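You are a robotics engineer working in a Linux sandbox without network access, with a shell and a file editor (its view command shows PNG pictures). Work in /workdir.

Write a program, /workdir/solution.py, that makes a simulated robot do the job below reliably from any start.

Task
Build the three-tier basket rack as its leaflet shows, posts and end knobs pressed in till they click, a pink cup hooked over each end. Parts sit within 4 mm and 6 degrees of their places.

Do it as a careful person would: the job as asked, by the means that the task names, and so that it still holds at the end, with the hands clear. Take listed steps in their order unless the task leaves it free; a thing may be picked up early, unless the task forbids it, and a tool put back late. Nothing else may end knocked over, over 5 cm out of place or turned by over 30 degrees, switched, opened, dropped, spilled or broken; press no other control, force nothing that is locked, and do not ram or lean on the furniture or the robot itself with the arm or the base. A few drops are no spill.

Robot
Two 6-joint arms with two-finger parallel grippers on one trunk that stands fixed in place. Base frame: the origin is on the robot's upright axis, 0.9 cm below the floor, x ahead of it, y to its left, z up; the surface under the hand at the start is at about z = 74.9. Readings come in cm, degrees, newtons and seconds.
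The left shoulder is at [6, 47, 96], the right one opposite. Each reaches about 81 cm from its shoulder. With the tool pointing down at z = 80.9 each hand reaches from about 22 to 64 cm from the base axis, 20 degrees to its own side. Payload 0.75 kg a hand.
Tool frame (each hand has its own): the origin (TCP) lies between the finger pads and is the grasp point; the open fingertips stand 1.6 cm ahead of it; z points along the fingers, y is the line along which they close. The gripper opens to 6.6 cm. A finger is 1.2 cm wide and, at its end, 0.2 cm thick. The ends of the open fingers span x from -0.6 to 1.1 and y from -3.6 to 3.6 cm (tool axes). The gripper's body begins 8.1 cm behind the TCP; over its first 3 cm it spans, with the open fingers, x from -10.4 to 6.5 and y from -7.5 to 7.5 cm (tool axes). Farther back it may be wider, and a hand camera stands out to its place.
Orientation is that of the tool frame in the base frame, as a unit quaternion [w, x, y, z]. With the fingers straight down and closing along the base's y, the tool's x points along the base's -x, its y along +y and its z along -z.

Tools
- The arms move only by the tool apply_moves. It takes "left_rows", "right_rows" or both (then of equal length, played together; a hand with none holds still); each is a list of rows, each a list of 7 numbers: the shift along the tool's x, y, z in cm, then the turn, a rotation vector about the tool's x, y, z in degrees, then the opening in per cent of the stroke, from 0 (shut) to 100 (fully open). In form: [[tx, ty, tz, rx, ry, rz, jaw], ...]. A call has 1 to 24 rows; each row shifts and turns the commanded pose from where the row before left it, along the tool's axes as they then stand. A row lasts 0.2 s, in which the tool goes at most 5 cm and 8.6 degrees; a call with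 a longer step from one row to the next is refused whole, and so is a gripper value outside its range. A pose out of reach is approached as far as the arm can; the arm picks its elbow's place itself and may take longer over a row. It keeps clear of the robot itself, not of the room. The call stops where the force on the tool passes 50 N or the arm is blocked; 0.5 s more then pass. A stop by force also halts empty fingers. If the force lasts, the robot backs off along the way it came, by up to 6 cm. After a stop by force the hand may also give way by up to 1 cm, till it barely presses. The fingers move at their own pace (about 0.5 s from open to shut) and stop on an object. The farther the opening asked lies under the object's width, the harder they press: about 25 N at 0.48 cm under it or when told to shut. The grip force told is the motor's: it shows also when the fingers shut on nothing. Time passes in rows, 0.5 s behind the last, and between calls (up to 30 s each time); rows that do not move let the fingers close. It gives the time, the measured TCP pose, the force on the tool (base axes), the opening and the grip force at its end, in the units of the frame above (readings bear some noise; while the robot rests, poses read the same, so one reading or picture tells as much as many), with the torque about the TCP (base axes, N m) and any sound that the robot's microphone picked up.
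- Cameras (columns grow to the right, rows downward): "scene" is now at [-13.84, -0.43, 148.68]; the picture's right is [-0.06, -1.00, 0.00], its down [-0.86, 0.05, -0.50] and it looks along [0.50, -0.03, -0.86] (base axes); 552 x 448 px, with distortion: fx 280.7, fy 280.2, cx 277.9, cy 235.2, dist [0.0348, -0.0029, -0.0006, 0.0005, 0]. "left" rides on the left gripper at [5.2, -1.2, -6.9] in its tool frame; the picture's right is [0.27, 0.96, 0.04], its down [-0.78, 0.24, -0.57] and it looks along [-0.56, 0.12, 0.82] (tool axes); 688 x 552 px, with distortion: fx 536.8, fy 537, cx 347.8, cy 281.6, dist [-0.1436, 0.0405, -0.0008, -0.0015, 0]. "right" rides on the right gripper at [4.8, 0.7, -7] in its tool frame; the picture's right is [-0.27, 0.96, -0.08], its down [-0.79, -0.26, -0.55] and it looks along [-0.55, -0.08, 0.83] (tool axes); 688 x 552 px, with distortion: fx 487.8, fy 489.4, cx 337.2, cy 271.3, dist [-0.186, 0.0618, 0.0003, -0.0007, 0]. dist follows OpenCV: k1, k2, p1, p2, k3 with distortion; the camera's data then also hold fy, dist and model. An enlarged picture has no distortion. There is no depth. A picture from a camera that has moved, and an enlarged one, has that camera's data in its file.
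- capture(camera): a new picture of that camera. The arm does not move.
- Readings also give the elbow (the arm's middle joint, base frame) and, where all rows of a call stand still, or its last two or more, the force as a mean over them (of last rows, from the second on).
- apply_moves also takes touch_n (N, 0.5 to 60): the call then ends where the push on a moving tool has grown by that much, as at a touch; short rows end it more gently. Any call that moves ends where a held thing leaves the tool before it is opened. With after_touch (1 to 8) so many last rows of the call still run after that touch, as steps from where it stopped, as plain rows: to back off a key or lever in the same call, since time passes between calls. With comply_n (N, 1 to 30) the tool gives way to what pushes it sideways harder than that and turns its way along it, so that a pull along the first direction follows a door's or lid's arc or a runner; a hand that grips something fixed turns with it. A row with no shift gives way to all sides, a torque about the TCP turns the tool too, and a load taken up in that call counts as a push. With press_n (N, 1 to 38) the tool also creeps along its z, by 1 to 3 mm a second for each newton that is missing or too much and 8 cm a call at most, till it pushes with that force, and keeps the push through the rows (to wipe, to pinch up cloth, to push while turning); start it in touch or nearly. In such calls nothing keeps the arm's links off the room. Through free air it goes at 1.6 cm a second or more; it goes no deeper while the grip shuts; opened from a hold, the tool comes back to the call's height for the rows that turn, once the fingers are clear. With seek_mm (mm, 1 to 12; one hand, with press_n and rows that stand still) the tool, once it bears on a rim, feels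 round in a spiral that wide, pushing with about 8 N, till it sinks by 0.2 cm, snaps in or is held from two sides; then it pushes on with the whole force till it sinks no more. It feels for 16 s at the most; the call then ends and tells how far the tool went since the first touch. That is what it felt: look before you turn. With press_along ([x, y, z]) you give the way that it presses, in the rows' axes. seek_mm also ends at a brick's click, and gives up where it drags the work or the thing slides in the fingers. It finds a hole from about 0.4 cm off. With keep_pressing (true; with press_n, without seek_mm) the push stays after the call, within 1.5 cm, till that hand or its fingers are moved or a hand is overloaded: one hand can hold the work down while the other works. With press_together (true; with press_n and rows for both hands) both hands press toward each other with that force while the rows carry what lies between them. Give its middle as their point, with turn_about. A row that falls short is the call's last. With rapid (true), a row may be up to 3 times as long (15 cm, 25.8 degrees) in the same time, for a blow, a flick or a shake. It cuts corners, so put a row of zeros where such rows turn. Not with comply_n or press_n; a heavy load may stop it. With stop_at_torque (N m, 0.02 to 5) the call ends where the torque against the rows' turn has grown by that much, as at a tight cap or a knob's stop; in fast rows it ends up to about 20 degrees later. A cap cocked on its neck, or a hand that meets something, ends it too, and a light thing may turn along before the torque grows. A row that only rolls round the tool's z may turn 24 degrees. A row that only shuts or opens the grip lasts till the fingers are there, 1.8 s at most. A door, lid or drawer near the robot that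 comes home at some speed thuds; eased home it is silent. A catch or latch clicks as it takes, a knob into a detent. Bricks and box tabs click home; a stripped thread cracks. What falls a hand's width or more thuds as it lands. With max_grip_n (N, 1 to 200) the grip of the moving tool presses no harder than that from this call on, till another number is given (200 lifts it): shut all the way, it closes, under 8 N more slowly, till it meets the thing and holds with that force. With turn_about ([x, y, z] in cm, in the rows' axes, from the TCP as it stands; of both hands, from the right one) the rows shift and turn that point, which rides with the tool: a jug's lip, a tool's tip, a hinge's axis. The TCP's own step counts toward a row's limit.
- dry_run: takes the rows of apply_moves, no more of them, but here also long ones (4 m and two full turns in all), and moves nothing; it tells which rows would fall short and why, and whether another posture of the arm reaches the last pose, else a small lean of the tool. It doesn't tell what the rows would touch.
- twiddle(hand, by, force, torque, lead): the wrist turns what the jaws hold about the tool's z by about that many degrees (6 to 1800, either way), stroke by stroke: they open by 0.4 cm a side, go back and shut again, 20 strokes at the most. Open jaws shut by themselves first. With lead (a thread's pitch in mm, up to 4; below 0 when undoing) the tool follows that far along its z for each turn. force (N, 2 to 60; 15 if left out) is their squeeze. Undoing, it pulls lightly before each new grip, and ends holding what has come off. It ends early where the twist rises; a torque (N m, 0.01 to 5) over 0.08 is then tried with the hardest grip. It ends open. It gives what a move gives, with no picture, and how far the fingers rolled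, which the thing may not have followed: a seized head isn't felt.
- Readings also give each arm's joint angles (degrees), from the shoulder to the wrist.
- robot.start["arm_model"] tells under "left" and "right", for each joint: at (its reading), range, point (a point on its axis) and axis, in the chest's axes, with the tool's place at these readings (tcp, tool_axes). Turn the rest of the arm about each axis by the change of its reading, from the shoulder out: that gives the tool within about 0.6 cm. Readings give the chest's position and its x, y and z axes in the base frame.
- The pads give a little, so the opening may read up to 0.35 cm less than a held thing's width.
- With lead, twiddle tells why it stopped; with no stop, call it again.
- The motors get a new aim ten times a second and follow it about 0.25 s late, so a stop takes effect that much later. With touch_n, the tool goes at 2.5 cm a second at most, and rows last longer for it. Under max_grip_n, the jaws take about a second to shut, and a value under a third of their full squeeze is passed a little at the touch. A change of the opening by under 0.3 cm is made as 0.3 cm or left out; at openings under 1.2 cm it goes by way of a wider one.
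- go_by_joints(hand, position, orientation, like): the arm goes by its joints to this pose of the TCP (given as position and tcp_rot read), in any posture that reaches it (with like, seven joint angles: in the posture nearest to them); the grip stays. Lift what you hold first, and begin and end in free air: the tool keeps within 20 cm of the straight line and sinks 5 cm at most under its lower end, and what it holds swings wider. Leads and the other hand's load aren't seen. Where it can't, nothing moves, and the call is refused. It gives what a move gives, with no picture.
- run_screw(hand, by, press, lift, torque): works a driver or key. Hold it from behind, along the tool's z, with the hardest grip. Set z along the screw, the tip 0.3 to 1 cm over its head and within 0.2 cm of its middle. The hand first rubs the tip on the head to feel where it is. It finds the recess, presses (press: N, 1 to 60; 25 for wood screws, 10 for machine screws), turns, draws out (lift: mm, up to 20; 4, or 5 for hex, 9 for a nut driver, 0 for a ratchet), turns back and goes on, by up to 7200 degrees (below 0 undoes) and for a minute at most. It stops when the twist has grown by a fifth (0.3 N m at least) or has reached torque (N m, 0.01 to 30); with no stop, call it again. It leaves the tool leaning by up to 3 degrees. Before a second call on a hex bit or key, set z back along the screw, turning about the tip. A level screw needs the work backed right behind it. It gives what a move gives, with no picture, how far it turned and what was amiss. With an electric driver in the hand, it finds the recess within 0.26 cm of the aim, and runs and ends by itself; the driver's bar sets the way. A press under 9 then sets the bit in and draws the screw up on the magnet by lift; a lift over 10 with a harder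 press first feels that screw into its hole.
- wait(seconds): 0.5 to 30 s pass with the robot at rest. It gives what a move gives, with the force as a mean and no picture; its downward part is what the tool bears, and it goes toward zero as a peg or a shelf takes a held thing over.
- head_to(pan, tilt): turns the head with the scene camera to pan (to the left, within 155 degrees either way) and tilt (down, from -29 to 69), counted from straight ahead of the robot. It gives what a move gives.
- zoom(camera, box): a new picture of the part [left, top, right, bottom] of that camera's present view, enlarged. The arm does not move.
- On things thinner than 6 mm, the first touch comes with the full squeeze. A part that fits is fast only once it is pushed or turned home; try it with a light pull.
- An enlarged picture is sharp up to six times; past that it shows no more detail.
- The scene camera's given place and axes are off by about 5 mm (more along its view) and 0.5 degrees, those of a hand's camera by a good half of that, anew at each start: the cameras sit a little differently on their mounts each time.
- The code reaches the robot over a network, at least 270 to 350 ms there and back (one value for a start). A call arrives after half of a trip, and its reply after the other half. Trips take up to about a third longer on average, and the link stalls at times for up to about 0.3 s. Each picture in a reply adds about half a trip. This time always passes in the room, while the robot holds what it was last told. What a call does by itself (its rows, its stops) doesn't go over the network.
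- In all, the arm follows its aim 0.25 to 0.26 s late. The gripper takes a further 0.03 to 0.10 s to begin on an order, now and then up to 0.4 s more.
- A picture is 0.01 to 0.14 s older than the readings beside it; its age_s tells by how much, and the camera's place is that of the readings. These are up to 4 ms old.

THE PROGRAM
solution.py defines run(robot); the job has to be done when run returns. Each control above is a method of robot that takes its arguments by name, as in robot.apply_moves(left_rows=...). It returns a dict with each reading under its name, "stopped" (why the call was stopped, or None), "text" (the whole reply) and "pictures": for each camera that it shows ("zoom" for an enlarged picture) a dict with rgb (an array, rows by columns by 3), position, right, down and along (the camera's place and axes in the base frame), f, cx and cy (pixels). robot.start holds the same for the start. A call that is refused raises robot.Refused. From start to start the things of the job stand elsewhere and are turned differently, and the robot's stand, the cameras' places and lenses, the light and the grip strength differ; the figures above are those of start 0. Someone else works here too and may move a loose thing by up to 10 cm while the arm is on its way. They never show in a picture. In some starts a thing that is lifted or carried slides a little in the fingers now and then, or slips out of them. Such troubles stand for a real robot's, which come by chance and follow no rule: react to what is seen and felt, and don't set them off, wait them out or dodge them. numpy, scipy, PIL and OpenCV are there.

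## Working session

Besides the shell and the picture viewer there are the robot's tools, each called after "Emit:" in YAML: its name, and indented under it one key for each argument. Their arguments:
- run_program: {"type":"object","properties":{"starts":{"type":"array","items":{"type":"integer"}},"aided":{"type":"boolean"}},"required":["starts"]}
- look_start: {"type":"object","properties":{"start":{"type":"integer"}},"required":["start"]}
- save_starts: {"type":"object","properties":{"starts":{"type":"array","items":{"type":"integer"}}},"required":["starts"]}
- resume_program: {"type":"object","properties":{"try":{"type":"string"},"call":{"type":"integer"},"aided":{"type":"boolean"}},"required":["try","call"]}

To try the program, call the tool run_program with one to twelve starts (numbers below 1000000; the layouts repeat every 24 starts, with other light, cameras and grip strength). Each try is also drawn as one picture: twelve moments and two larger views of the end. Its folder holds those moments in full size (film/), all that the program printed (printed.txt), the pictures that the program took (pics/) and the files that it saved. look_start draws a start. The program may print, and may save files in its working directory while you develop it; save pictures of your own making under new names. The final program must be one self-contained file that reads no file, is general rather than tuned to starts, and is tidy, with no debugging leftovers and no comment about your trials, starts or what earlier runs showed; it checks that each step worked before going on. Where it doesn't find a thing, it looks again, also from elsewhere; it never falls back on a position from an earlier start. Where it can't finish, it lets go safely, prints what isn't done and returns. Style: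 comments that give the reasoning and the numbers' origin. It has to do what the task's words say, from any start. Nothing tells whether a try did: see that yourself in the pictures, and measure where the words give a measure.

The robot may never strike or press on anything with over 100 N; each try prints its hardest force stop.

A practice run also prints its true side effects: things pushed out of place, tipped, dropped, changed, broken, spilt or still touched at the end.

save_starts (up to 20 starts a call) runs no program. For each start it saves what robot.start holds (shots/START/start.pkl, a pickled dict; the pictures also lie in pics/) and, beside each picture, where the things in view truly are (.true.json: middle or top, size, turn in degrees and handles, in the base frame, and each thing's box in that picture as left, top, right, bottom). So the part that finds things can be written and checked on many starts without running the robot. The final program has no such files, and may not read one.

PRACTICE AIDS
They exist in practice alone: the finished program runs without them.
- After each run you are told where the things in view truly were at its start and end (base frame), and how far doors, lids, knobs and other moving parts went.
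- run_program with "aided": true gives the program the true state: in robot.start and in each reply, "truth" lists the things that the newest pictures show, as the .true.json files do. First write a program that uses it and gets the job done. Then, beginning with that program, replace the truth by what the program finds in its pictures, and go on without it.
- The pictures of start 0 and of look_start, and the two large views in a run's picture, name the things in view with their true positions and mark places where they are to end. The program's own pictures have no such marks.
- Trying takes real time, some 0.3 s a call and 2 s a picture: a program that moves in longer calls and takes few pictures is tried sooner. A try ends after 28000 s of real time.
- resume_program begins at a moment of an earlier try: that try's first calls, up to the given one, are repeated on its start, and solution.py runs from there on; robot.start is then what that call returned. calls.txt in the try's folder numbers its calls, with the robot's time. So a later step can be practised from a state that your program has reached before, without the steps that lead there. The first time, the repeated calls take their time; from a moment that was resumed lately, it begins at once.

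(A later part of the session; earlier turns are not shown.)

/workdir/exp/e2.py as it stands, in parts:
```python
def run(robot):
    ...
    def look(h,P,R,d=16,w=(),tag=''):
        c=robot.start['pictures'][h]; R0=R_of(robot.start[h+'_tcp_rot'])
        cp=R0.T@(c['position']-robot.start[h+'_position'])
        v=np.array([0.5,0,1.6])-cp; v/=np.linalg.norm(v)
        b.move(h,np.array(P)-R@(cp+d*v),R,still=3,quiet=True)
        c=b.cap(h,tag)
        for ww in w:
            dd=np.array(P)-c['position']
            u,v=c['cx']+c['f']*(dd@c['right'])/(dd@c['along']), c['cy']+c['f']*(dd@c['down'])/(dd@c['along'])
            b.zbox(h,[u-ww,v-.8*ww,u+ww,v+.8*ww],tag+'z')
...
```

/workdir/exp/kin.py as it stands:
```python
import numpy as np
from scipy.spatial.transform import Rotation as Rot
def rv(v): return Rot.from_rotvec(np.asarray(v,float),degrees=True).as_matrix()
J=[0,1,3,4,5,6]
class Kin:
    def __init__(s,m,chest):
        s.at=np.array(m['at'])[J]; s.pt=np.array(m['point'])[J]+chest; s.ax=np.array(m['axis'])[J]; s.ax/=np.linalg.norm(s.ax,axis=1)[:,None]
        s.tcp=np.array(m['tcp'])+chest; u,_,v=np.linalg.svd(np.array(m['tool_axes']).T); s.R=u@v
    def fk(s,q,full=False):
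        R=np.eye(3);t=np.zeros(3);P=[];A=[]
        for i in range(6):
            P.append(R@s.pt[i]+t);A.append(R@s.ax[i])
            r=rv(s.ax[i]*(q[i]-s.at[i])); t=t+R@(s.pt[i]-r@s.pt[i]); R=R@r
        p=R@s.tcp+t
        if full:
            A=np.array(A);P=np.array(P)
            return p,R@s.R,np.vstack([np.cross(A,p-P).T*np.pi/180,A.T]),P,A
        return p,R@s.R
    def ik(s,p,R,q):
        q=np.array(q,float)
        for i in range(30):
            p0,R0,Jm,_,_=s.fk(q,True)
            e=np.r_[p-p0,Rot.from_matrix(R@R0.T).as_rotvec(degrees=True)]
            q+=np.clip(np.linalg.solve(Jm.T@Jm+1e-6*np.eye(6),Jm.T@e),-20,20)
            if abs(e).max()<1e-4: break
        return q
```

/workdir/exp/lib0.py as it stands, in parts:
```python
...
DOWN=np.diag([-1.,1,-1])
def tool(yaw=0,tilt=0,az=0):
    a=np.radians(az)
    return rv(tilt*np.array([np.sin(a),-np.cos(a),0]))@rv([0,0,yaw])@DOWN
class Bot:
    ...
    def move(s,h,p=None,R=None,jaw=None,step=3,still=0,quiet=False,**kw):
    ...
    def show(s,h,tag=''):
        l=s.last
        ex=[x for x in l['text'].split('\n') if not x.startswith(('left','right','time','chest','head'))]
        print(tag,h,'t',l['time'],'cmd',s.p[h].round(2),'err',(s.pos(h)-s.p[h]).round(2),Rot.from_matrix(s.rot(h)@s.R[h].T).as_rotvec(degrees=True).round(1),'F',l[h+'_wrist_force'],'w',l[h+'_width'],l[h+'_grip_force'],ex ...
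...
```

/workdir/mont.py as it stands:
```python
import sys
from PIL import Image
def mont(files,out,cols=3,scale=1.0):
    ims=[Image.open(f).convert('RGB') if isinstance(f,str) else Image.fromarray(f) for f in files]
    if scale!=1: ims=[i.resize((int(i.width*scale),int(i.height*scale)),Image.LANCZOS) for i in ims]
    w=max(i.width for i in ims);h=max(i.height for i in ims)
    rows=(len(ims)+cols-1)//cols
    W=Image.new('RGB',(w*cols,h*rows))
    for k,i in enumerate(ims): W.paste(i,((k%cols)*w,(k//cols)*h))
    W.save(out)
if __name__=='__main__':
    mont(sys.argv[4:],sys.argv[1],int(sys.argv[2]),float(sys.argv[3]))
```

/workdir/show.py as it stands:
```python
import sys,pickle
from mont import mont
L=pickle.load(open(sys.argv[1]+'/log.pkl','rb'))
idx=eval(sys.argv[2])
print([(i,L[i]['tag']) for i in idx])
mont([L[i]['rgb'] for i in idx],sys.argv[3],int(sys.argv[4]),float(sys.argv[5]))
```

View /workdir/pics/a.png

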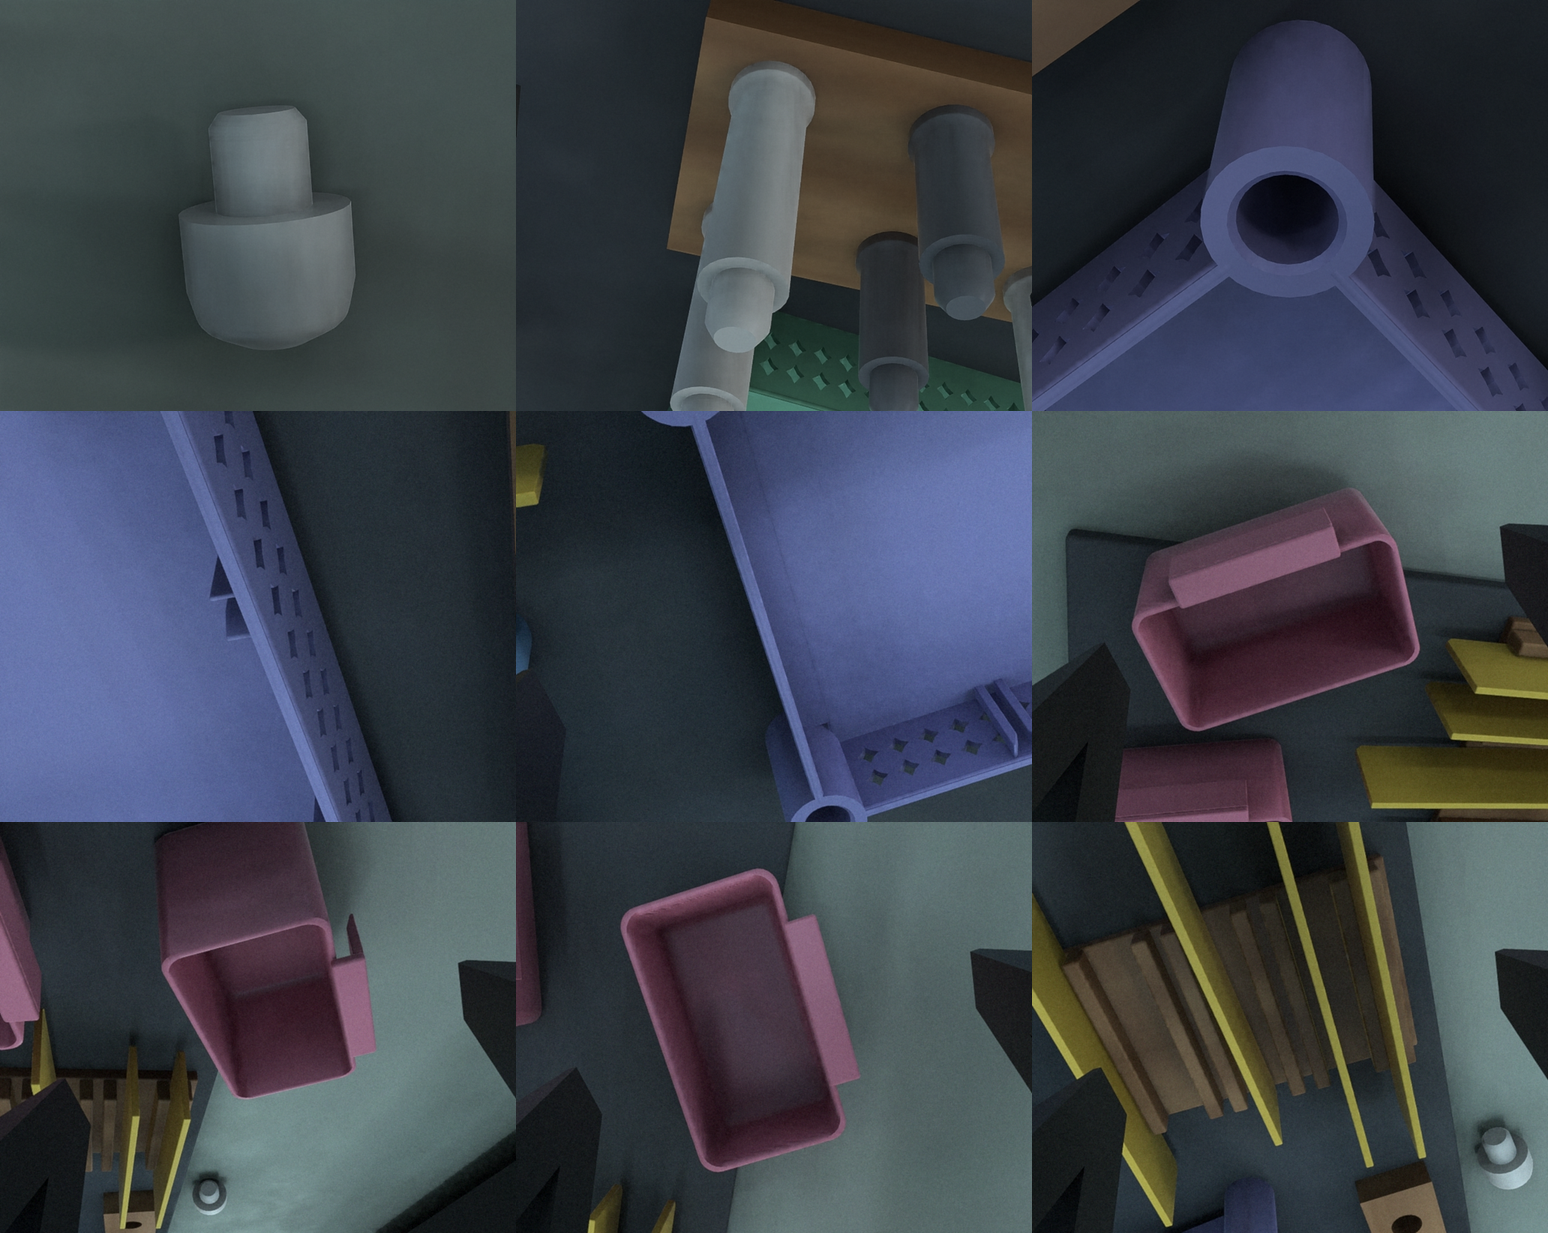

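```bash
cd /workdir
cat > src/10_geometry.py <<'EOF'
import itertools

import cv2
import numpy as np
from scipy import ndimage
from scipy.optimize import least_squares
from scipy.spatial import ConvexHull
from scipy.spatial.transform import Rotation

# ----------------------------------------------------------------------------
# Geometry. Lengths are in cm, angles in degrees, poses are 4 x 4 matrices.
# ----------------------------------------------------------------------------

X, Y, Z = np.eye(3)
norm = np.linalg.norm


def unit(v):
    v = np.asarray(v, float)
    return v / np.maximum(norm(v, axis=-1, keepdims=True), 1e-12)


def turn(vector):
    """The rotation matrix of a rotation vector."""
    return cv2.Rodrigues(np.radians(np.asarray(vector, float)))[0]


def turn_of(R):
    return Rotation.from_matrix(R[:3, :3]).as_rotvec(degrees=True)


def angle(a, b):
    return float(np.degrees(np.arctan2(norm(np.cross(a, b)), np.dot(a, b))))


def swing(a, b):
    """The shortest rotation that takes direction a to direction b."""
    return turn(unit(np.cross(a, b)) * angle(a, b))


def heading(v):
    return float(np.degrees(np.arctan2(v[1], v[0])))


def toward(degrees):
    return np.array([np.cos(np.radians(degrees)), np.sin(np.radians(degrees)), 0.0])


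def wrap(degrees, period=360.0):
    return (degrees + period / 2) % period - period / 2


def pose(p=(0, 0, 0), R=None):
    T = np.eye(4)
    T[:3, 3] = p
    if R is not None:
        T[:3, :3] = R
    return T


def inv(T):
    return pose(-T[:3, :3].T @ T[:3, 3], T[:3, :3].T)


def put(T, points):
    return np.asarray(points, float) @ T[:3, :3].T + T[:3, 3]


def nudge(v):
    """The pose of a shift v[:3] and a rotation vector v[3:]."""
    return pose(v[:3], turn(v[3:6]))


def gap(A, B):
    """The six numbers v with B = A @ nudge(v)."""
    D = inv(A) @ B
    return np.r_[D[:3, 3], turn_of(D)]


def squared(M):
    """The rotation nearest to a matrix whose entries were rounded."""
    u, _, v = np.linalg.svd(M)
    return u @ v


def ring(radius, z, count=24, centre=(0, 0)):
    a = np.arange(count) * 2 * np.pi / count
    return np.c_[centre[0] + radius * np.cos(a), centre[1] + radius * np.sin(a), np.full(count, float(z))]


def corners(xs, ys, zs):
    return np.array(list(itertools.product(xs, ys, zs)), float)


class Convex:
    """A convex piece of a thing, for outlines, lines of sight and clearances."""

    def __init__(self, points, planes=None):
        self.points = np.asarray(points, float)
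        if planes is None:
            planes = np.unique(ConvexHull(self.points).equations.round(5), axis=0)
        self.planes = planes
        self.centre = (self.points.max(0) + self.points.min(0)) / 2
        self.radius = norm(self.points - self.centre, axis=1).max()

    def at(self, T):
        normals = self.planes[:, :3] @ T[:3, :3].T
        return Convex(put(T, self.points), np.c_[normals, self.planes[:, 3] - normals @ T[:3, 3]])

    def distance(self, points):
        """Below 0 inside; outside it never exceeds the true distance."""
        return (points @ self.planes[:, :3].T + self.planes[:, 3]).max(axis=-1)

    def hides(self, eye, points, margin):
        """Which lines of sight cross the piece when it is grown by margin."""
        a = self.planes[:, :3] @ eye + self.planes[:, 3] - margin
        b = (points - eye) @ self.planes[:, :3].T
        t = -a / np.where(abs(b) < 1e-9, 1e-9, b)
        enter = np.where(b <= -1e-9, t, 0.0).max(axis=1)
        leave = np.where(b > -1e-9, t, 1.0).min(axis=1)
        return np.maximum(enter, 0.0) < np.minimum(leave, 1.0)


def hidden(pieces, eye, points, margin):
    out = np.zeros(len(points), bool)
    rays = unit(points - eye)
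    for piece in pieces:
        near = ~out & (norm(np.cross(rays, piece.centre - eye), axis=1) < piece.radius + 2 * abs(margin))
        if near.any():
            out[near] = piece.hides(eye, points[near], margin)
    return out


EOF
cat > exp/fit0.py <<'EOF'
exec(open('/workdir/src/10_geometry.py').read())
import pickle
np.set_printoptions(precision=2,suppress=True,linewidth=170)
class Picture:
    def __init__(s,d):
        s.rgb=d['rgb'].astype(np.float32); s.f=np.array([d['f'],d.get('fy',d['f'])]); s.c=np.array([d['cx'],d['cy']])
        s.dist=np.array(d.get('dist',np.zeros(5)),float)
        s.T=pose(d['position'],squared(np.array([d['right'],d['down'],d['along']]).T))
    def px(s,Pc):
        x=Pc[...,:2]/np.maximum(Pc[...,2:],.5); r2=np.minimum((x*x).sum(-1,keepdims=True),1.5); k1,k2,p1,p2,_=s.dist
        xy=x[...,:1]*x[...,1:]
        d=x*(1+k1*r2+k2*r2*r2)+np.concatenate([2*p1*xy+p2*(r2+2*x[...,:1]**2),p1*(r2+2*x[...,1:]**2)+2*p2*xy],-1)
        return d*s.f+s.c
    def ray(s,uv):
        K=np.array([[s.f[0],0,s.c[0]],[0,s.f[1],s.c[1]],[0,0,1]])
        x=cv2.undistortPoints(np.array(uv,float).reshape(-1,1,2),K,s.dist).reshape(-1,2)
        return unit(np.c_[x,np.ones(len(x))])
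def sample(F,uv):
    return ndimage.map_coordinates(F,[uv[...,1],uv[...,0]],order=1,mode='nearest')
def basket_edges(g,s):
    P=[];T=[];N=[]
    for sx in(-1,1):
        for sy in(-1,1):
            for r,sg,z in((g['ro'],1,0),(g['ri'],-1,0)):
                d=ring(1,0,28); P.append(d*r+[sx*10,sy*g['b'],z]); N.append(d*sg); T.append(np.cross(Z,d))
    for sg in(-1,1):
        for side,w,z in((1,g['wo'],g['wz']),(-1,g['wi'],g['wz'])):
            t=np.linspace(-8.3,8.3,30); P.append(np.c_[t,0*t+sg*(g['b']+w),0*t+z]); N.append(np.tile(Y*sg*side,(30,1))); T.append(np.tile(X,(30,1)))
            t=np.linspace(-5.3,5.3,20); P.append(np.c_[0*t+sg*(10+w),t,0*t+z]); N.append(np.tile(X*sg*side,(20,1))); T.append(np.tile(Y,(20,1)))
    return np.vstack(P)*s,np.vstack(T),np.vstack(N)
def normals(pic,M,P,T,N):
    uv=pic.px(put(M,P)); t=unit(pic.px(put(M,P+.01*T))-uv); n=np.c_[t[:,1],-t[:,0]]
    n*=np.sign(((pic.px(put(M,P+.01*N))-uv)*n).sum(1))[:,None]
    return uv,n
def search(F,uv,n,r,thr):
    k=np.arange(-r-1,r+1.01,.5); t=np.c_[n[:,1],-n[:,0]]
    prof=sum(sample(F,uv[:,None]+o*t[:,None]+k[None,:,None]*n[:,None]) for o in(-1.5,0,1.5))/3
    g=prof[:,:-2]-prof[:,2:]; kk=k[1:-1]
    pk=(g[:,1:-1]>=g[:,:-2])&(g[:,1:-1]>g[:,2:])
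    sc=np.where(pk,g[:,1:-1],0)*np.exp(-.5*(kk[1:-1]/r)**2)
    i=sc.argmax(1)+1; j=np.arange(len(uv)); a,b,c=g[j,i-1],g[j,i],g[j,i+1]
    d=kk[i]+.25*np.clip((a-c)/np.minimum(a-2*b+c,-1e-6),-1,1)
    H,W=F.shape
    ok=(sc.max(1)>thr)&(uv[:,0]>3)&(uv[:,0]<W-4)&(uv[:,1]>3)&(uv[:,1]<H-4)
    return d,ok,b
def coarse(pic,F,M,E,rad):
    G=cv2.GaussianBlur(F,(0,0),2); gx=cv2.Sobel(G,cv2.CV_32F,1,0)/8; gy=cv2.Sobel(G,cv2.CV_32F,0,1)/8
    m=np.hypot(gx,gy)+1.0; gx/=m; gy/=m
    gx=cv2.resize(gx,None,fx=.5,fy=.5,interpolation=cv2.INTER_AREA);gy=cv2.resize(gy,None,fx=.5,fy=.5,interpolation=cv2.INTER_AREA)
    r=rad//2; H,W=gx.shape; best=(-1,None)
    I=cv2.copyMakeBorder(np.dstack([gx,gy]),r,r,r,r,cv2.BORDER_CONSTANT)
    for roll in np.arange(-6,6.1,1.5):
      for dz in (-.04,-.02,0,.02,.04):
        M2=pose([0,0,0],turn([0,0,roll]))@M; M2[:3,3]*=1+dz
        uv,n=normals(pic,M2,*E); u=np.round(uv/2-.25).astype(int); ok=(u[:,0]>=0)&(u[:,0]<W)&(u[:,1]>=0)&(u[:,1]<H)
        Tm=np.zeros((H,W,2),np.float32); np.add.at(Tm,(u[ok,1],u[ok,0]),-n[ok])
        S=cv2.matchTemplate(I,Tm,cv2.TM_CCORR); _,v,_,l=cv2.minMaxLoc(S)
        if v>best[0]:
            c=uv[ok].mean(0); a,b=pic.ray([c,c+2*(np.array(l)-r)]); best=(v,pose([0,0,0],swing(a,b))@M2)
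    return best[1]
def refine(pic,F,M,E,rs=(8,5,3,2,2)):
    for r in rs:
        uv,n=normals(pic,M,*E); d,ok,b=search(F,uv,n,r,2.0); q=(uv+d[:,None]*n)[ok]
        f=lambda v:((pic.px(put(M@nudge(v),E[0][ok]))-q)*n[ok]).sum(1)
        s=least_squares(f,np.zeros(6),loss='cauchy',f_scale=r/4); M=M@nudge(s.x)
    return M,ok,q,n[ok],s.fun
def chroma(pic,col):
    c=np.array(col,float); c-=c.mean(); return cv2.GaussianBlur(pic.rgb@unit(c).astype(np.float32),(0,0),.8)
def R_of(q): return Rotation.from_quat([q[1],q[2],q[3],q[0]]).as_matrix()
EOF
cat > exp/t1.py <<'EOF'
exec(open('/workdir/exp/fit0.py').read())
from mont import mont
L=pickle.load(open('runs/006_start0/log.pkl','rb'))
L=[c for c in L if c['tag'] in('purple','pnp')]+[c for c in pickle.load(open('runs/007_start0/log.pkl','rb')) if c['tag'] in('purple','rib','wall','sock')]
g=dict(ro=1.25,ri=.85,b=7,wo=.12,wi=-.12,wz=0); s=.951
B=pose([53.5,-.3,80.45],turn([0,0,-76]))
E=basket_edges(g,s); ims=[];fits=[]
for c in L:
    pic=Picture(c); F=cv2.GaussianBlur(pic.rgb@np.float32([0,-.6,1]),(0,0),.7)
    M=coarse(pic,F,inv(pic.T)@B,E,70); M,ok,q,n,res=refine(pic,F,M,E)
    C=B@inv(M); fits.append((pic,F,M))
    o=f"{c['cam']} {c['tag']} n={(abs(res)<.7).sum()}/{ok.sum()} cam dp {C[:3,3]-pic.T[:3,3]} dR {turn_of(C[:3,:3]@pic.T[:3,:3].T)}"
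    if c['cam']!='scene':
        h=c['cam'];Tr=pose(c['state'][h+'_position'],R_of(c['state'][h+'_tcp_rot'])); Tt=C@inv(pic.T)@Tr
        o+=f" tcp dp {Tt[:3,3]-Tr[:3,3]} in tool {gap(Tr,Tt)}"
    print(o)
    im=c['rgb'].copy()
    for p,r in zip(q,res): cv2.circle(im,tuple(np.round(p).astype(int)),1,(0,255,0) if abs(r)<.7 else (255,0,0),-1)
    ims.append(im)
mont(ims[:6],'pics/a.png',3,.75)
keys=list(g)
for it in range(3):
    E=basket_edges(g,s); obs=[(pic,F)+refine(pic,F,M,E,(3,3))[:4] for pic,F,M in fits]
    def f(x):
        P=basket_edges(dict(zip(keys,x)),s)[0]
        return np.concatenate([((pic.px(put(M@nudge(x[6+6*i:12+6*i]),P[ok]))-q)*n).sum(1) for i,(pic,F,M,ok,q,n) in enumerate(obs)])
    r=least_squares(f,np.r_[list(g.values()),np.zeros(6*len(obs))],loss='cauchy',f_scale=.7,max_nfev=8)
    g=dict(zip(keys,r.x)); fits=[(o[0],o[1],o[2]@nudge(r.x[6+6*i:12+6*i])) for i,o in enumerate(obs)]; print({k:round(float(v),3) for k,v in g.items()},np.median(abs(r.fun)))
EOF
PYTHONPATH=. python3 exp/t1.py
```

```text
Traceback (most recent call last):
  File "/workdir/exp/t1.py", line 1, in <module>
    exec(open('/workdir/exp/fit0.py').read())
    ~~~~^^^^^^^^^^^^^^^^^^^^^^^^^^^^^^^^^^^^^
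  File "<string>", line 1, in <module>
  File "<string>", line 3, in <module>
ModuleNotFoundError: No module named 'cv2'
```

View /workdir/pics/a.png

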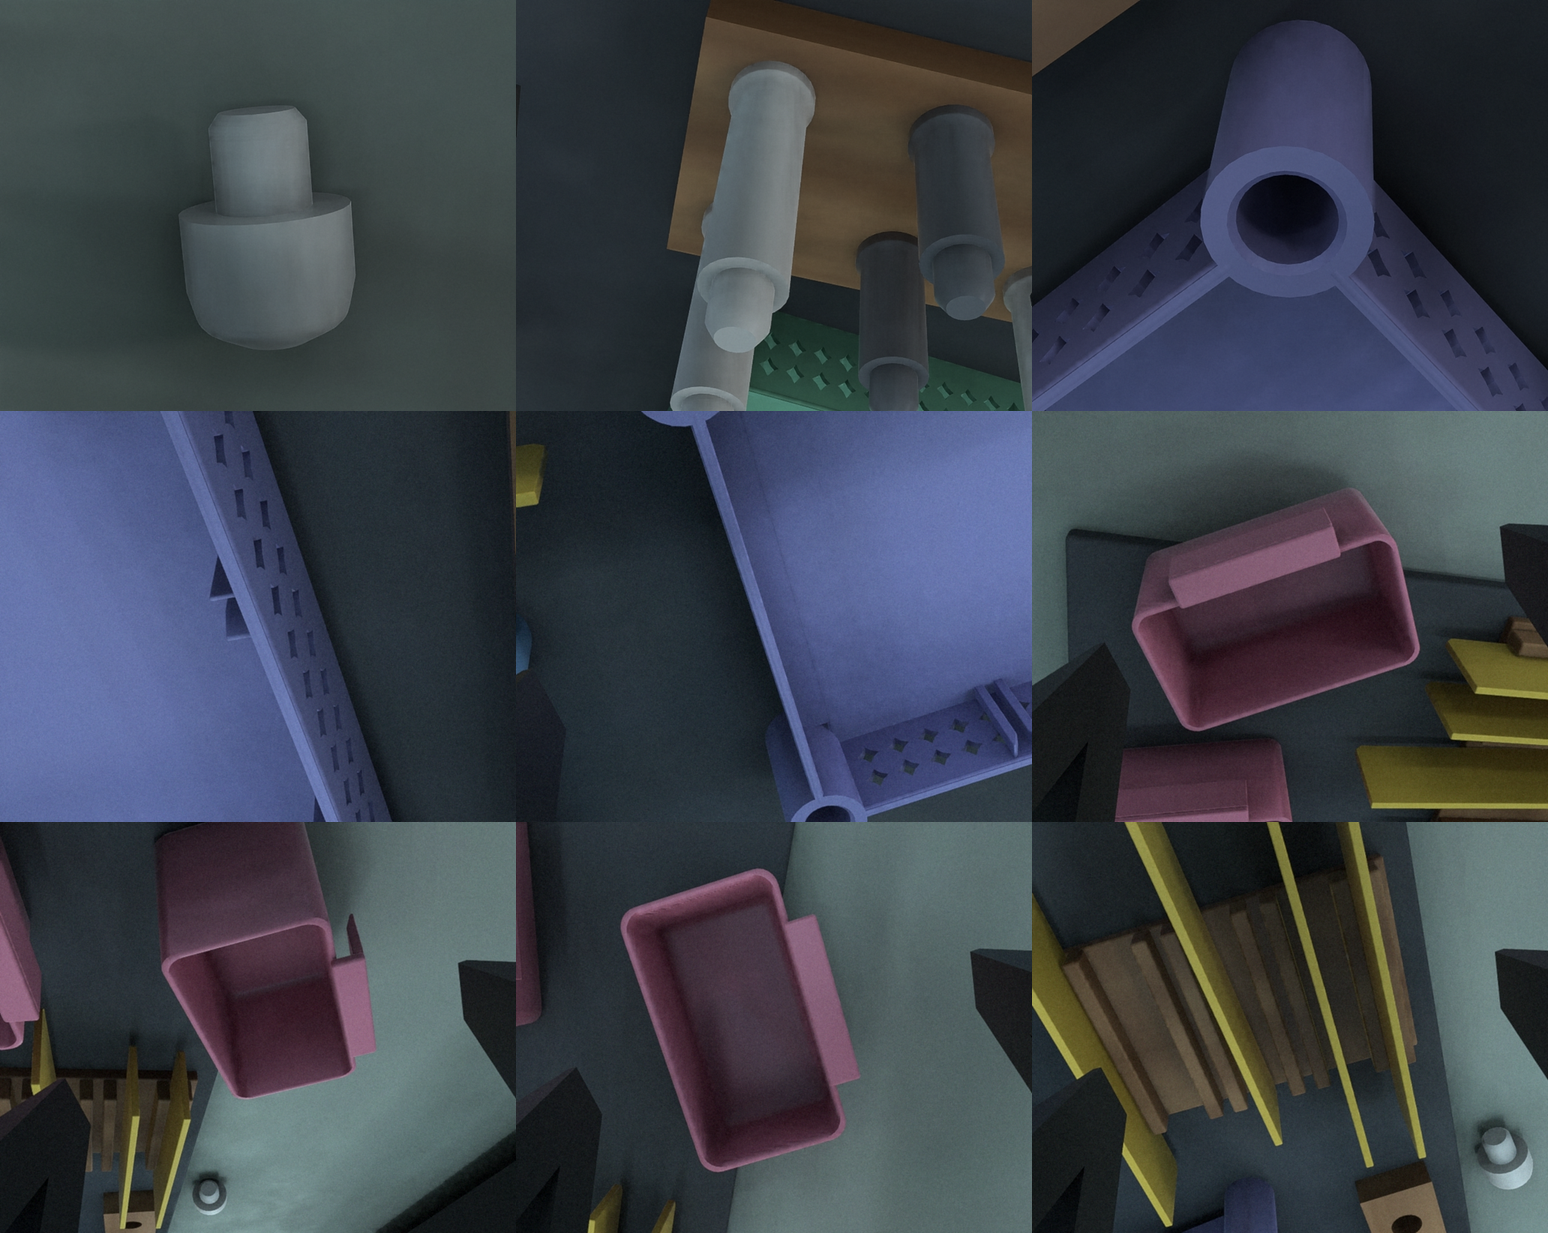

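```bash
cd /workdir; cp mont.py exp/; time python3 exp/t1.py
```

```text
scene purple n=305/371 cam dp [-1.01  0.65  0.66] dR [ 0.6   0.03 -0.31]
right pnp n=223/295 cam dp [-0.01 -0.57  1.09] dR [2.34 2.39 0.98] tcp dp [-0.29 -0.2   0.87] in tool [ 0.28 -0.2  -0.87 -2.36  2.39 -0.96]
right pnp n=188/226 cam dp [-0.02 -0.72  0.89] dR [2.14 2.07 0.29] tcp dp [-0.26 -0.47  0.86] in tool [ 0.39 -0.16 -0.92 -2.98 -0.03  0.14]
right pnp n=186/208 cam dp [-0.07 -0.91  0.73] dR [1.83 1.46 0.16] tcp dp [-0.19 -0.76  0.74] in tool [ 0.3  -0.4  -0.95 -2.18 -0.26  0.83]
right pnp n=229/298 cam dp [ 0.06 -0.51  1.11] dR [2.19 2.67 0.85] tcp dp [-0.28 -0.18  0.94] in tool [ 0.35 -0.09 -0.92 -2.94  1.73 -0.98]
right pnp n=272/359 cam dp [ 0.1  -0.82  0.6 ] dR [2.64 1.56 0.65] tcp dp [-0.13 -0.53  0.83] in tool [ 0.42  0.02 -0.9  -1.59 -2.69 -0.14]
right pnp n=189/261 cam dp [-0.25 -0.42  0.79] dR [ 0.6   2.93 -0.04] tcp dp [-0.5  -0.38  0.43] in tool [ 0.32 -0.38 -0.58 -0.54  2.93  0.23]
right pnp n=222/286 cam dp [-0.02 -0.56  1.08] dR [2.28 2.42 0.94] tcp dp [-0.3  -0.21  0.86] in tool [ 0.29 -0.21 -0.86 -2.29  2.42 -0.91]
left pnp n=160/201 cam dp [ 0.5   0.24 -0.3 ] dR [-0.74  1.36  1.15] tcp dp [ 0.31  0.25 -0.43] in tool [-0.31  0.25  0.43  0.74  1.35 -1.15]
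left pnp n=212/246 cam dp [ 0.37  0.04 -0.3 ] dR [-1.11  1.44  1.58] tcp dp [ 0.31  0.07 -0.36] in tool [-0.12  0.27  0.38  1.55  0.24 -1.82]
left pnp n=204/210 cam dp [ 0.45 -0.04 -0.22] dR [-1.26  1.53  1.56] tcp dp [ 0.46  0.04 -0.29] in tool [-0.15  0.35  0.39  1.15  0.19 -2.24]
left pnp n=216/285 cam dp [ 0.44  0.18 -0.21] dR [-0.76  1.53  1.23] tcp dp [ 0.26  0.2  -0.34] in tool [-0.19  0.27  0.34  1.28  1.2  -1.18]
left pnp n=316/357 cam dp [ 0.15  0.07 -0.48] dR [-1.65  1.41  1.31] tcp dp [ 0.14 -0.05 -0.36] in tool [-0.01  0.09  0.37  1.25 -1.46 -1.66]
left pnp n=237/273 cam dp [ 0.66  0.27 -0.23] dR [-0.39  1.65  1.89] tcp dp [ 0.48  0.47 -0.45] in tool [-0.29  0.47  0.59 -0.28  1.66 -1.91]
left pnp n=164/207 cam dp [ 0.5   0.22 -0.28] dR [-0.72  1.4   1.18] tcp dp [ 0.3   0.24 -0.43] in tool [-0.3   0.25  0.43  0.71  1.39 -1.19]
left sock n=234/256 cam dp [ 0.3   0.09 -0.34] dR [-0.97  1.33  1.68] tcp dp [ 0.22  0.1  -0.4 ] in tool [-0.08  0.23  0.4   1.63  0.27 -1.68]
left purple n=300/361 cam dp [ 0.24  0.01 -0.38] dR [-1.32  1.28  1.81] tcp dp [ 0.25  0.01 -0.37] in tool [-0.07  0.21  0.39  1.5  -0.43 -2.06]
right rib n=209/262 cam dp [ 0.1  -0.85  0.56] dR [ 2.18  1.55 -0.23] tcp dp [-0.03 -0.63  0.78] in tool [ 0.5  -0.01 -0.87 -0.91 -2.36  0.91]
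right wall n=119/173 cam dp [-0.12 -0.75  0.85] dR [2.67 1.6  0.86] tcp dp [-0.32 -0.36  0.76] in tool [ 0.34 -0.24 -0.8  -3.04  0.92 -0.57]
{'ro': 1.255, 'ri': 0.792, 'b': 7.0, 'wo': 0.151, 'wi': -0.139, 'wz': -0.01} 0.25149583189925456
{'ro': 1.255, 'ri': 0.727, 'b': 6.997, 'wo': 0.15, 'wi': -0.145, 'wz': 0.029} 0.3640412764060172
{'ro': 1.256, 'ri': 0.727, 'b': 6.996, 'wo': 0.151, 'wi': -0.146, 'wz': 0.031} 0.36113135416961395
real	0m13.785s
user	0m18.093s
sys	0m0.356s
```

```bash
cd /workdir
cat > exp/e3.py <<'EOF'
def run(robot):
    b=Bot(robot); D=[]
    try:
        b.move('left',[28,47,114],DOWN,quiet=True)
        h='right'; K=Kin(robot.start['arm_model'][h],np.array(robot.start['chest position']))
        for k,(p,R) in enumerate((([30,-5,88],tool(0)),([55,-20,92],tool(45,10,30)),([30,-35,100],tool(0)))):
            b.move(h,p,R,quiet=True)
            q0=K.ik(np.array(p),R,np.array(b.last[h+'_joint angles'])[J])
            amp=np.array([.7,3,2.5,1.5,1.5,1.5])
            seq=np.r_[0,0,0,np.arange(1,11),10,10,np.arange(9,-11,-1),-10,-10,np.arange(-9,1),0,0,0]/10
            for a in seq:
                q=q0+a*amp*[1,1,-1,1,1,1]
                b.move(h,*K.fk(q),quiet=True,still=2)
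                D.append((k,q,{x:v for x,v in b.last.items() if x not in('pictures','text')}))
    finally: pickle.dump(D,open('id.pkl','wb'))
EOF
cat exp/lib0.py exp/kin.py exp/e3.py > solution.py
cat > exp/t2.py <<'EOF'
from lib0 import *
from kin import *
import sys
np.set_printoptions(precision=2,suppress=True,linewidth=160,floatmode='fixed',sign=' ')
st=pickle.load(open('shots/0/start.pkl','rb'));h='right';K=Kin(st['arm_model'][h],np.array(st['chest position']))
D=pickle.load(open(sys.argv[1]+'/id.pkl','rb'))
im=np.full((900,1500,3),255,np.uint8)
for k in range(3):
    A=[]
    for kk,qc,r in D:
        if kk!=k: continue
        q=np.array(r[h+'_joint angles'])[J]; Jm=K.fk(q,True)[2]
        tau=Jm[:3].T@np.array(r[h+'_wrist_force'])*180/np.pi/100+Jm[3:].T@np.array(r[h+'_torque'])
        A.append(np.r_[qc,q,tau])
    A=np.array(A); print(A[0,:6])
    for j in range(6):
        e=A[:,6+j]-A[:,j]; c=np.polyfit(e,A[:,12+j],1); print(k,j,'err range',e.min().round(2),e.max().round(2),'tau range',A[:,12+j].min().round(2),A[:,12+j].max().round(2),'K',c,'res',np.std(np.polyval(c,e)-A[:,12+j]).round(3))
        sc=130/abs(A[:,j]-A[0,j]).max(); x=j*250+np.arange(len(A))*4.8
        for y,col in(((A[:,j]-A[0,j])*sc,(0,0,0)),((A[:,6+j]-A[0,j])*sc,(0,0,255)),(A[:,12+j]/abs(A[:,12+j]).max()*60,(255,0,0))):
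            cv2.polylines(im,[np.c_[x,k*300+150-y].astype(np.int32)],False,col,1,cv2.LINE_AA)
cv2.imwrite('pics/a.png',im)
EOF
```

```text
(no output)
```

Emit:
run_program:
  starts: [0]
  aided: true

```text
start 0: the program ran to its end; ended at 233 s after 154 calls; force stops 0; side effects: none; picture: runs/008_start0/film.png
truly, at the start (base frame, cm): purple rack basket middle [53.5, -0.3, 78.2], turned -76.0 degrees; green rack basket middle [59.8, 29.5, 77.8], turned -92.0 degrees; blue rack basket middle [64.6, -26.1, 77.8], turned 93.0 degrees; yellow divider middle [42.4, -21.7, 78.2], turned 95.0 degrees; yellow divider middle [44.4, -21.8, 78.2], turned 95.0 degrees; yellow divider middle [47.9, -23.7, 78.2], turned 98.0 degrees; yellow divider middle [52.6, -20.8, 78.2], turned -85.0 degrees; pink hanging cup middle [41.7, -35.7, 78.5], turned -148.0 degrees; pink hanging cup middle [51.9, -36.6, 78.5], turned -165.0 degrees; long white post middle [42.3, 18.8, 80.7], turned 73.0 degrees; short grey post middle [41.3, 28.7, 79.7], turned 44.0 degrees; white end knob middle [29.0, 14.7, 76.1], turned 153.0 degrees; long white post middle [46.2, 29.2, 80.7], turned -49.0 degrees; short grey post middle [46.7, 24.2, 79.7], turned 114.0 degrees; white end knob middle [41.5, -3.9, 77.7], turned 73.0 degrees; long white post middle [47.2, 19.3, 80.7], turned 102.0 degrees
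truly, at the end (base frame, cm): purple rack basket middle [53.5, -0.3, 78.2], turned -76.0 degrees; green rack basket middle [59.8, 29.5, 77.8], turned -92.0 degrees; blue rack basket middle [64.6, -26.1, 77.8], turned 93.0 degrees; yellow divider middle [42.4, -21.7, 78.2], turned 95.0 degrees; yellow divider middle [44.4, -21.8, 78.2], turned 95.0 degrees; yellow divider middle [47.9, -23.7, 78.2], turned 98.0 degrees; yellow divider middle [52.6, -20.8, 78.2], turned -85.0 degrees; pink hanging cup middle [41.7, -35.7, 78.5], turned -148.0 degrees; pink hanging cup middle [51.9, -36.6, 78.5], turned -165.0 degrees; long white post middle [42.3, 18.8, 80.7], turned 73.0 degrees; short grey post middle [41.3, 28.7, 79.7], turned 44.0 degrees; white end knob middle [29.0, 14.7, 76.1], turned 153.0 degrees; long white post middle [46.2, 29.2, 80.7], turned -49.0 degrees; short grey post middle [46.7, 24.2, 79.7], turned 114.0 degrees; white end knob middle [41.5, -3.9, 77.7], turned 73.0 degrees; long white post middle [47.2, 19.3, 80.7], turned 102.0 degrees
```

```bash
cd /workdir; python3 exp/t2.py $(ls -d runs/* | tail -1)
```

```text
[ 60.25  30.61  80.54   0.04  68.87  60.19]
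0 0 err range -0.14 0.31 tau range -0.73 0.57 K [ 1.39 -0.20] res 0.267
0 1 err range -0.71 2.09 tau range -1.39 2.77 K [-0.77  1.11] res 0.693
0 2 err range -0.84 0.61 tau range -6.11 6.29 K [ 9.17  1.33] res 2.115
0 3 err range -0.89 -0.34 tau range -0.42 0.32 K [ 0.81  0.42] res 0.13
0 4 err range -0.32 0.73 tau range -3.96 4.11 K [-6.43  1.68] res 2.808
0 5 err range -0.24 0.61 tau range -0.08 0.09 K [ 0.12 -0.02] res 0.034
[ 28.79  37.11  61.85   0.21  71.09 -16.31]
1 0 err range -0.18 0.23 tau range -0.91 0.72 K [ 1.81 -0.11] res 0.279
1 1 err range -0.61 2.29 tau range -2.69 3.03 K [-0.97  1.27] res 1.27
1 2 err range -1.15 0.7 tau range -6.7 7.01 K [ 8.54  2.37] res 2.768
1 3 err range -0.51 0.49 tau range -0.46 0.31 K [ 0.43 -0.02] res 0.143
1 4 err range -0.29 0.76 tau range -5.08 4.85 K [-7.61  1.90] res 3.227
1 5 err range -0.49 0.46 tau range -0.09 0.08 K [ 0.12 -0.01] res 0.031
[ 26.57 -15.80 118.37   0.02  77.47  26.52]
2 0 err range -0.29 0.23 tau range -0.55 0.55 K [ 0.68  0.09] res 0.242
2 1 err range -1.2 1.0 tau range -0.55 1.18 K [-0.74  0.23] res 0.242
2 2 err range -0.72 0.83 tau range -4.74 4.79 K [ 6.99 -1.31] res 1.382
2 3 err range -0.27 0.43 tau range -0.49 0.48 K [ 0.78 -0.08] res 0.165
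2 4 err range -0.72 0.43 tau range -3.18 2.18 K [-2.92 -1.07] res 1.6
2 5 err range -0.47 0.18 tau range -0.09 0.07 K [ 0.16  0.02] res 0.038
```

View /workdir/pics/a.png

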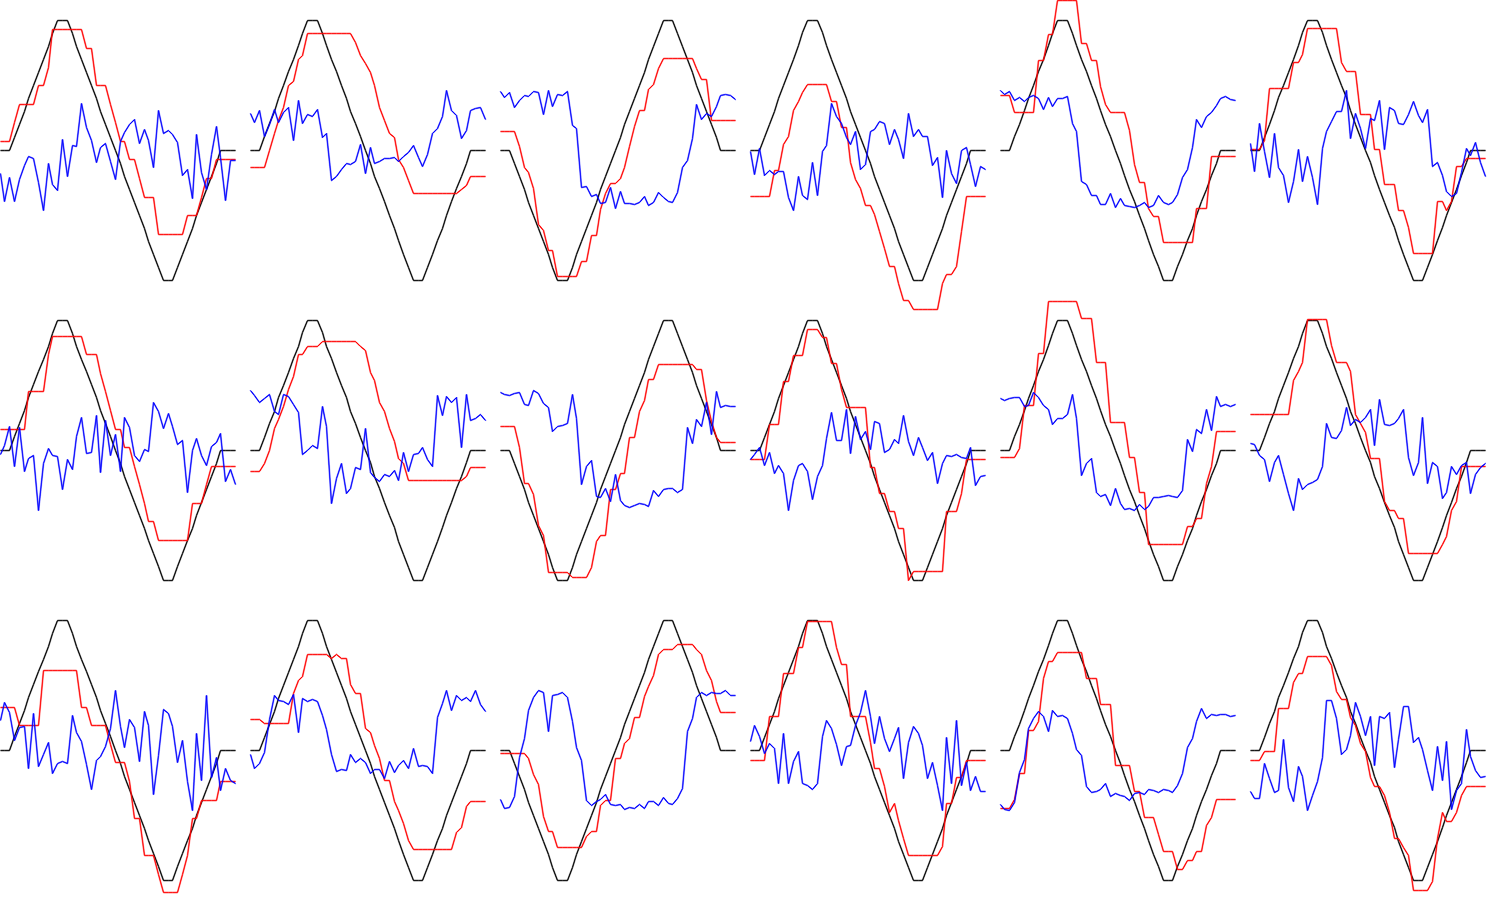

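```bash
cd /workdir; cat > exp/t3.py <<'EOF'
from lib0 import *
from kin import *
np.set_printoptions(precision=2,suppress=True,linewidth=160,floatmode='fixed',sign=' ')
st=pickle.load(open('shots/0/start.pkl','rb'));h='right';K=Kin(st['arm_model'][h],np.array(st['chest position']))
D=pickle.load(open('runs/008_start0/id.pkl','rb'))
D=[d for d in D if d[0]==1]
q0=D[0][1]
f=lambda v,n=1:' '.join(f'{x:.{n}f}' for x in v)
for k,qc,r in D[:42]:
    q=np.array(r[h+'_joint angles'])[J]
    print(f((qc-q0)[1:2]),'|',f(q-qc),'|',f(np.array(r[h+'_position'])-K.fk(qc)[0],2),'|',f(r[h+'_wrist_force'],0),'|',f(r[h+'_torque'],2))
EOF
python3 exp/t3.py
```

```text
0.0 | 0.1 -0.5 0.4 -0.1 -0.1 0.4 | -0.19 0.03 0.23 | -20 -11 -4 | 0.12 -0.33 -0.02
0.0 | 0.1 -0.5 0.4 -0.1 -0.1 0.4 | -0.18 0.03 0.23 | -20 -11 -4 | 0.11 -0.33 -0.02
0.0 | 0.1 -0.5 0.4 -0.1 -0.1 0.4 | -0.18 0.03 0.23 | -21 -11 -3 | 0.07 -0.34 -0.01
0.3 | 0.0 -0.6 0.7 -0.3 -0.2 0.3 | -0.13 -0.09 0.24 | -20 -12 -3 | 0.07 -0.18 0.01
0.6 | -0.0 -0.6 0.5 -0.0 -0.3 0.1 | -0.09 -0.02 0.27 | -21 -11 -4 | 0.09 -0.36 0.03
0.9 | -0.1 -0.4 0.1 -0.2 0.1 -0.0 | -0.00 -0.12 0.35 | -17 -10 -2 | 0.06 -0.21 0.01
1.2 | 0.0 -0.5 0.3 -0.3 -0.1 -0.2 | -0.03 -0.13 0.33 | -16 -9 -2 | -0.09 0.05 0.00
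1.5 | -0.0 -0.5 0.4 0.0 -0.2 -0.3 | -0.03 -0.10 0.23 | -22 -12 -3 | 0.00 -0.19 0.02
1.8 | -0.1 -0.4 0.0 -0.1 0.2 -0.5 | 0.01 -0.17 0.35 | -20 -13 -4 | 0.10 -0.34 0.05
2.1 | -0.2 -0.4 0.1 0.0 0.1 -0.2 | 0.00 -0.16 0.30 | -16 -10 -3 | -0.05 -0.07 0.08
2.4 | -0.0 -0.2 -0.4 -0.1 0.5 -0.3 | 0.05 -0.11 0.34 | -16 -9 -2 | 0.06 -0.24 0.03
2.7 | -0.0 -0.5 -0.1 -0.3 0.4 -0.3 | 0.02 -0.14 0.49 | -9 -6 2 | -0.10 0.11 0.06
3.0 | -0.1 -0.6 0.1 -0.1 0.2 0.0 | -0.01 -0.14 0.49 | -10 -6 2 | -0.24 0.25 0.05
3.0 | -0.1 -0.6 0.1 -0.1 0.2 0.0 | -0.01 -0.14 0.49 | -10 -7 1 | -0.29 0.24 0.04
3.0 | -0.1 -0.6 0.1 -0.1 0.2 0.0 | -0.01 -0.14 0.49 | -12 -7 2 | -0.27 0.26 0.04
2.7 | -0.0 -0.2 -0.2 -0.1 0.4 0.2 | -0.00 -0.04 0.30 | -21 -13 -2 | 0.16 -0.15 0.03
2.4 | 0.1 0.1 -0.5 0.1 0.5 0.3 | -0.04 0.07 0.15 | -12 -7 -1 | 0.13 -0.15 -0.04
2.1 | 0.1 0.4 -0.7 -0.1 0.5 0.2 | 0.03 0.11 -0.02 | 10 7 4 | -0.13 0.39 0.00
1.8 | 0.1 0.7 -1.0 0.1 0.6 0.1 | 0.05 0.17 -0.18 | 4 2 2 | 0.14 -0.10 -0.01
1.5 | 0.2 1.0 -1.0 -0.1 0.8 0.3 | -0.01 0.15 -0.46 | 3 2 1 | 0.04 0.07 -0.02
1.2 | 0.2 1.3 -0.8 -0.1 0.4 0.4 | -0.05 0.19 -0.86 | 17 11 3 | -0.13 0.39 -0.05
0.9 | 0.2 1.6 -0.9 0.0 0.6 0.5 | -0.07 0.21 -1.08 | 18 10 2 | -0.06 0.19 -0.03
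0.6 | 0.2 1.9 -1.2 0.2 0.7 0.1 | -0.04 0.25 -1.21 | 16 10 -1 | 0.15 -0.13 -0.04
0.3 | 0.1 2.1 -0.5 0.3 0.2 0.2 | -0.12 0.20 -1.74 | 22 12 -0 | -0.09 0.30 -0.03
0.0 | 0.1 2.3 -0.8 0.5 0.3 0.2 | -0.09 0.21 -1.81 | 13 8 -4 | 0.18 -0.27 -0.05
-0.3 | 0.2 2.1 -0.7 -0.1 0.5 0.1 | -0.08 0.10 -1.64 | 21 11 0 | -0.03 0.24 -0.05
-0.6 | 0.2 2.2 -1.0 0.1 0.6 0.2 | -0.07 0.20 -1.66 | 22 13 0 | 0.02 0.07 0.00
-0.9 | 0.2 2.0 -0.5 -0.1 0.4 0.4 | -0.15 0.17 -1.67 | 23 14 1 | -0.11 0.33 -0.07
-1.2 | 0.2 2.1 -0.8 0.1 0.5 0.0 | -0.10 0.17 -1.69 | 23 12 0 | -0.05 0.09 -0.04
-1.5 | 0.2 2.0 -0.5 0.0 0.3 0.1 | -0.10 0.15 -1.66 | 22 12 1 | -0.13 0.38 -0.03
-1.8 | 0.1 2.0 -0.6 0.2 0.4 0.2 | -0.12 0.17 -1.61 | 23 13 0 | -0.04 0.25 -0.03
-2.1 | 0.1 1.9 -0.4 0.1 -0.0 0.3 | -0.05 0.12 -1.69 | 23 12 1 | -0.12 0.38 -0.04
-2.4 | 0.2 2.1 -0.7 0.3 0.1 0.4 | -0.07 0.27 -1.74 | 17 11 -2 | 0.05 -0.06 -0.06
-2.7 | 0.1 2.0 -0.6 -0.2 0.3 0.2 | -0.05 0.11 -1.62 | 19 11 1 | -0.21 0.21 -0.01
-3.0 | 0.2 2.3 -0.9 0.1 0.4 0.3 | -0.04 0.21 -1.77 | 18 10 -1 | -0.09 -0.07 0.02
-3.0 | 0.2 2.3 -0.9 0.1 0.4 0.3 | -0.04 0.21 -1.77 | 17 10 -1 | -0.04 -0.03 0.01
-3.0 | 0.2 2.3 -0.9 0.1 0.4 0.3 | -0.04 0.21 -1.77 | 18 10 -2 | -0.09 -0.06 -0.07
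-2.7 | 0.1 2.0 -0.6 -0.1 0.3 0.2 | -0.02 0.09 -1.61 | 19 10 -0 | -0.13 0.14 0.04
-2.4 | 0.1 1.7 -0.4 -0.2 0.1 0.0 | -0.00 -0.04 -1.45 | 16 9 1 | -0.16 0.25 0.01
-2.1 | 0.0 1.4 -0.1 -0.4 0.2 -0.1 | -0.06 -0.18 -1.28 | -4 -3 -5 | 0.05 -0.22 0.02
-1.8 | 0.1 1.1 0.1 -0.5 0.0 -0.2 | -0.12 -0.13 -1.14 | 1 1 -3 | -0.11 0.04 0.06
-1.5 | 0.1 0.8 0.3 0.0 -0.0 -0.2 | -0.19 -0.06 -0.94 | -8 -4 -4 | 0.00 -0.20 0.05
```

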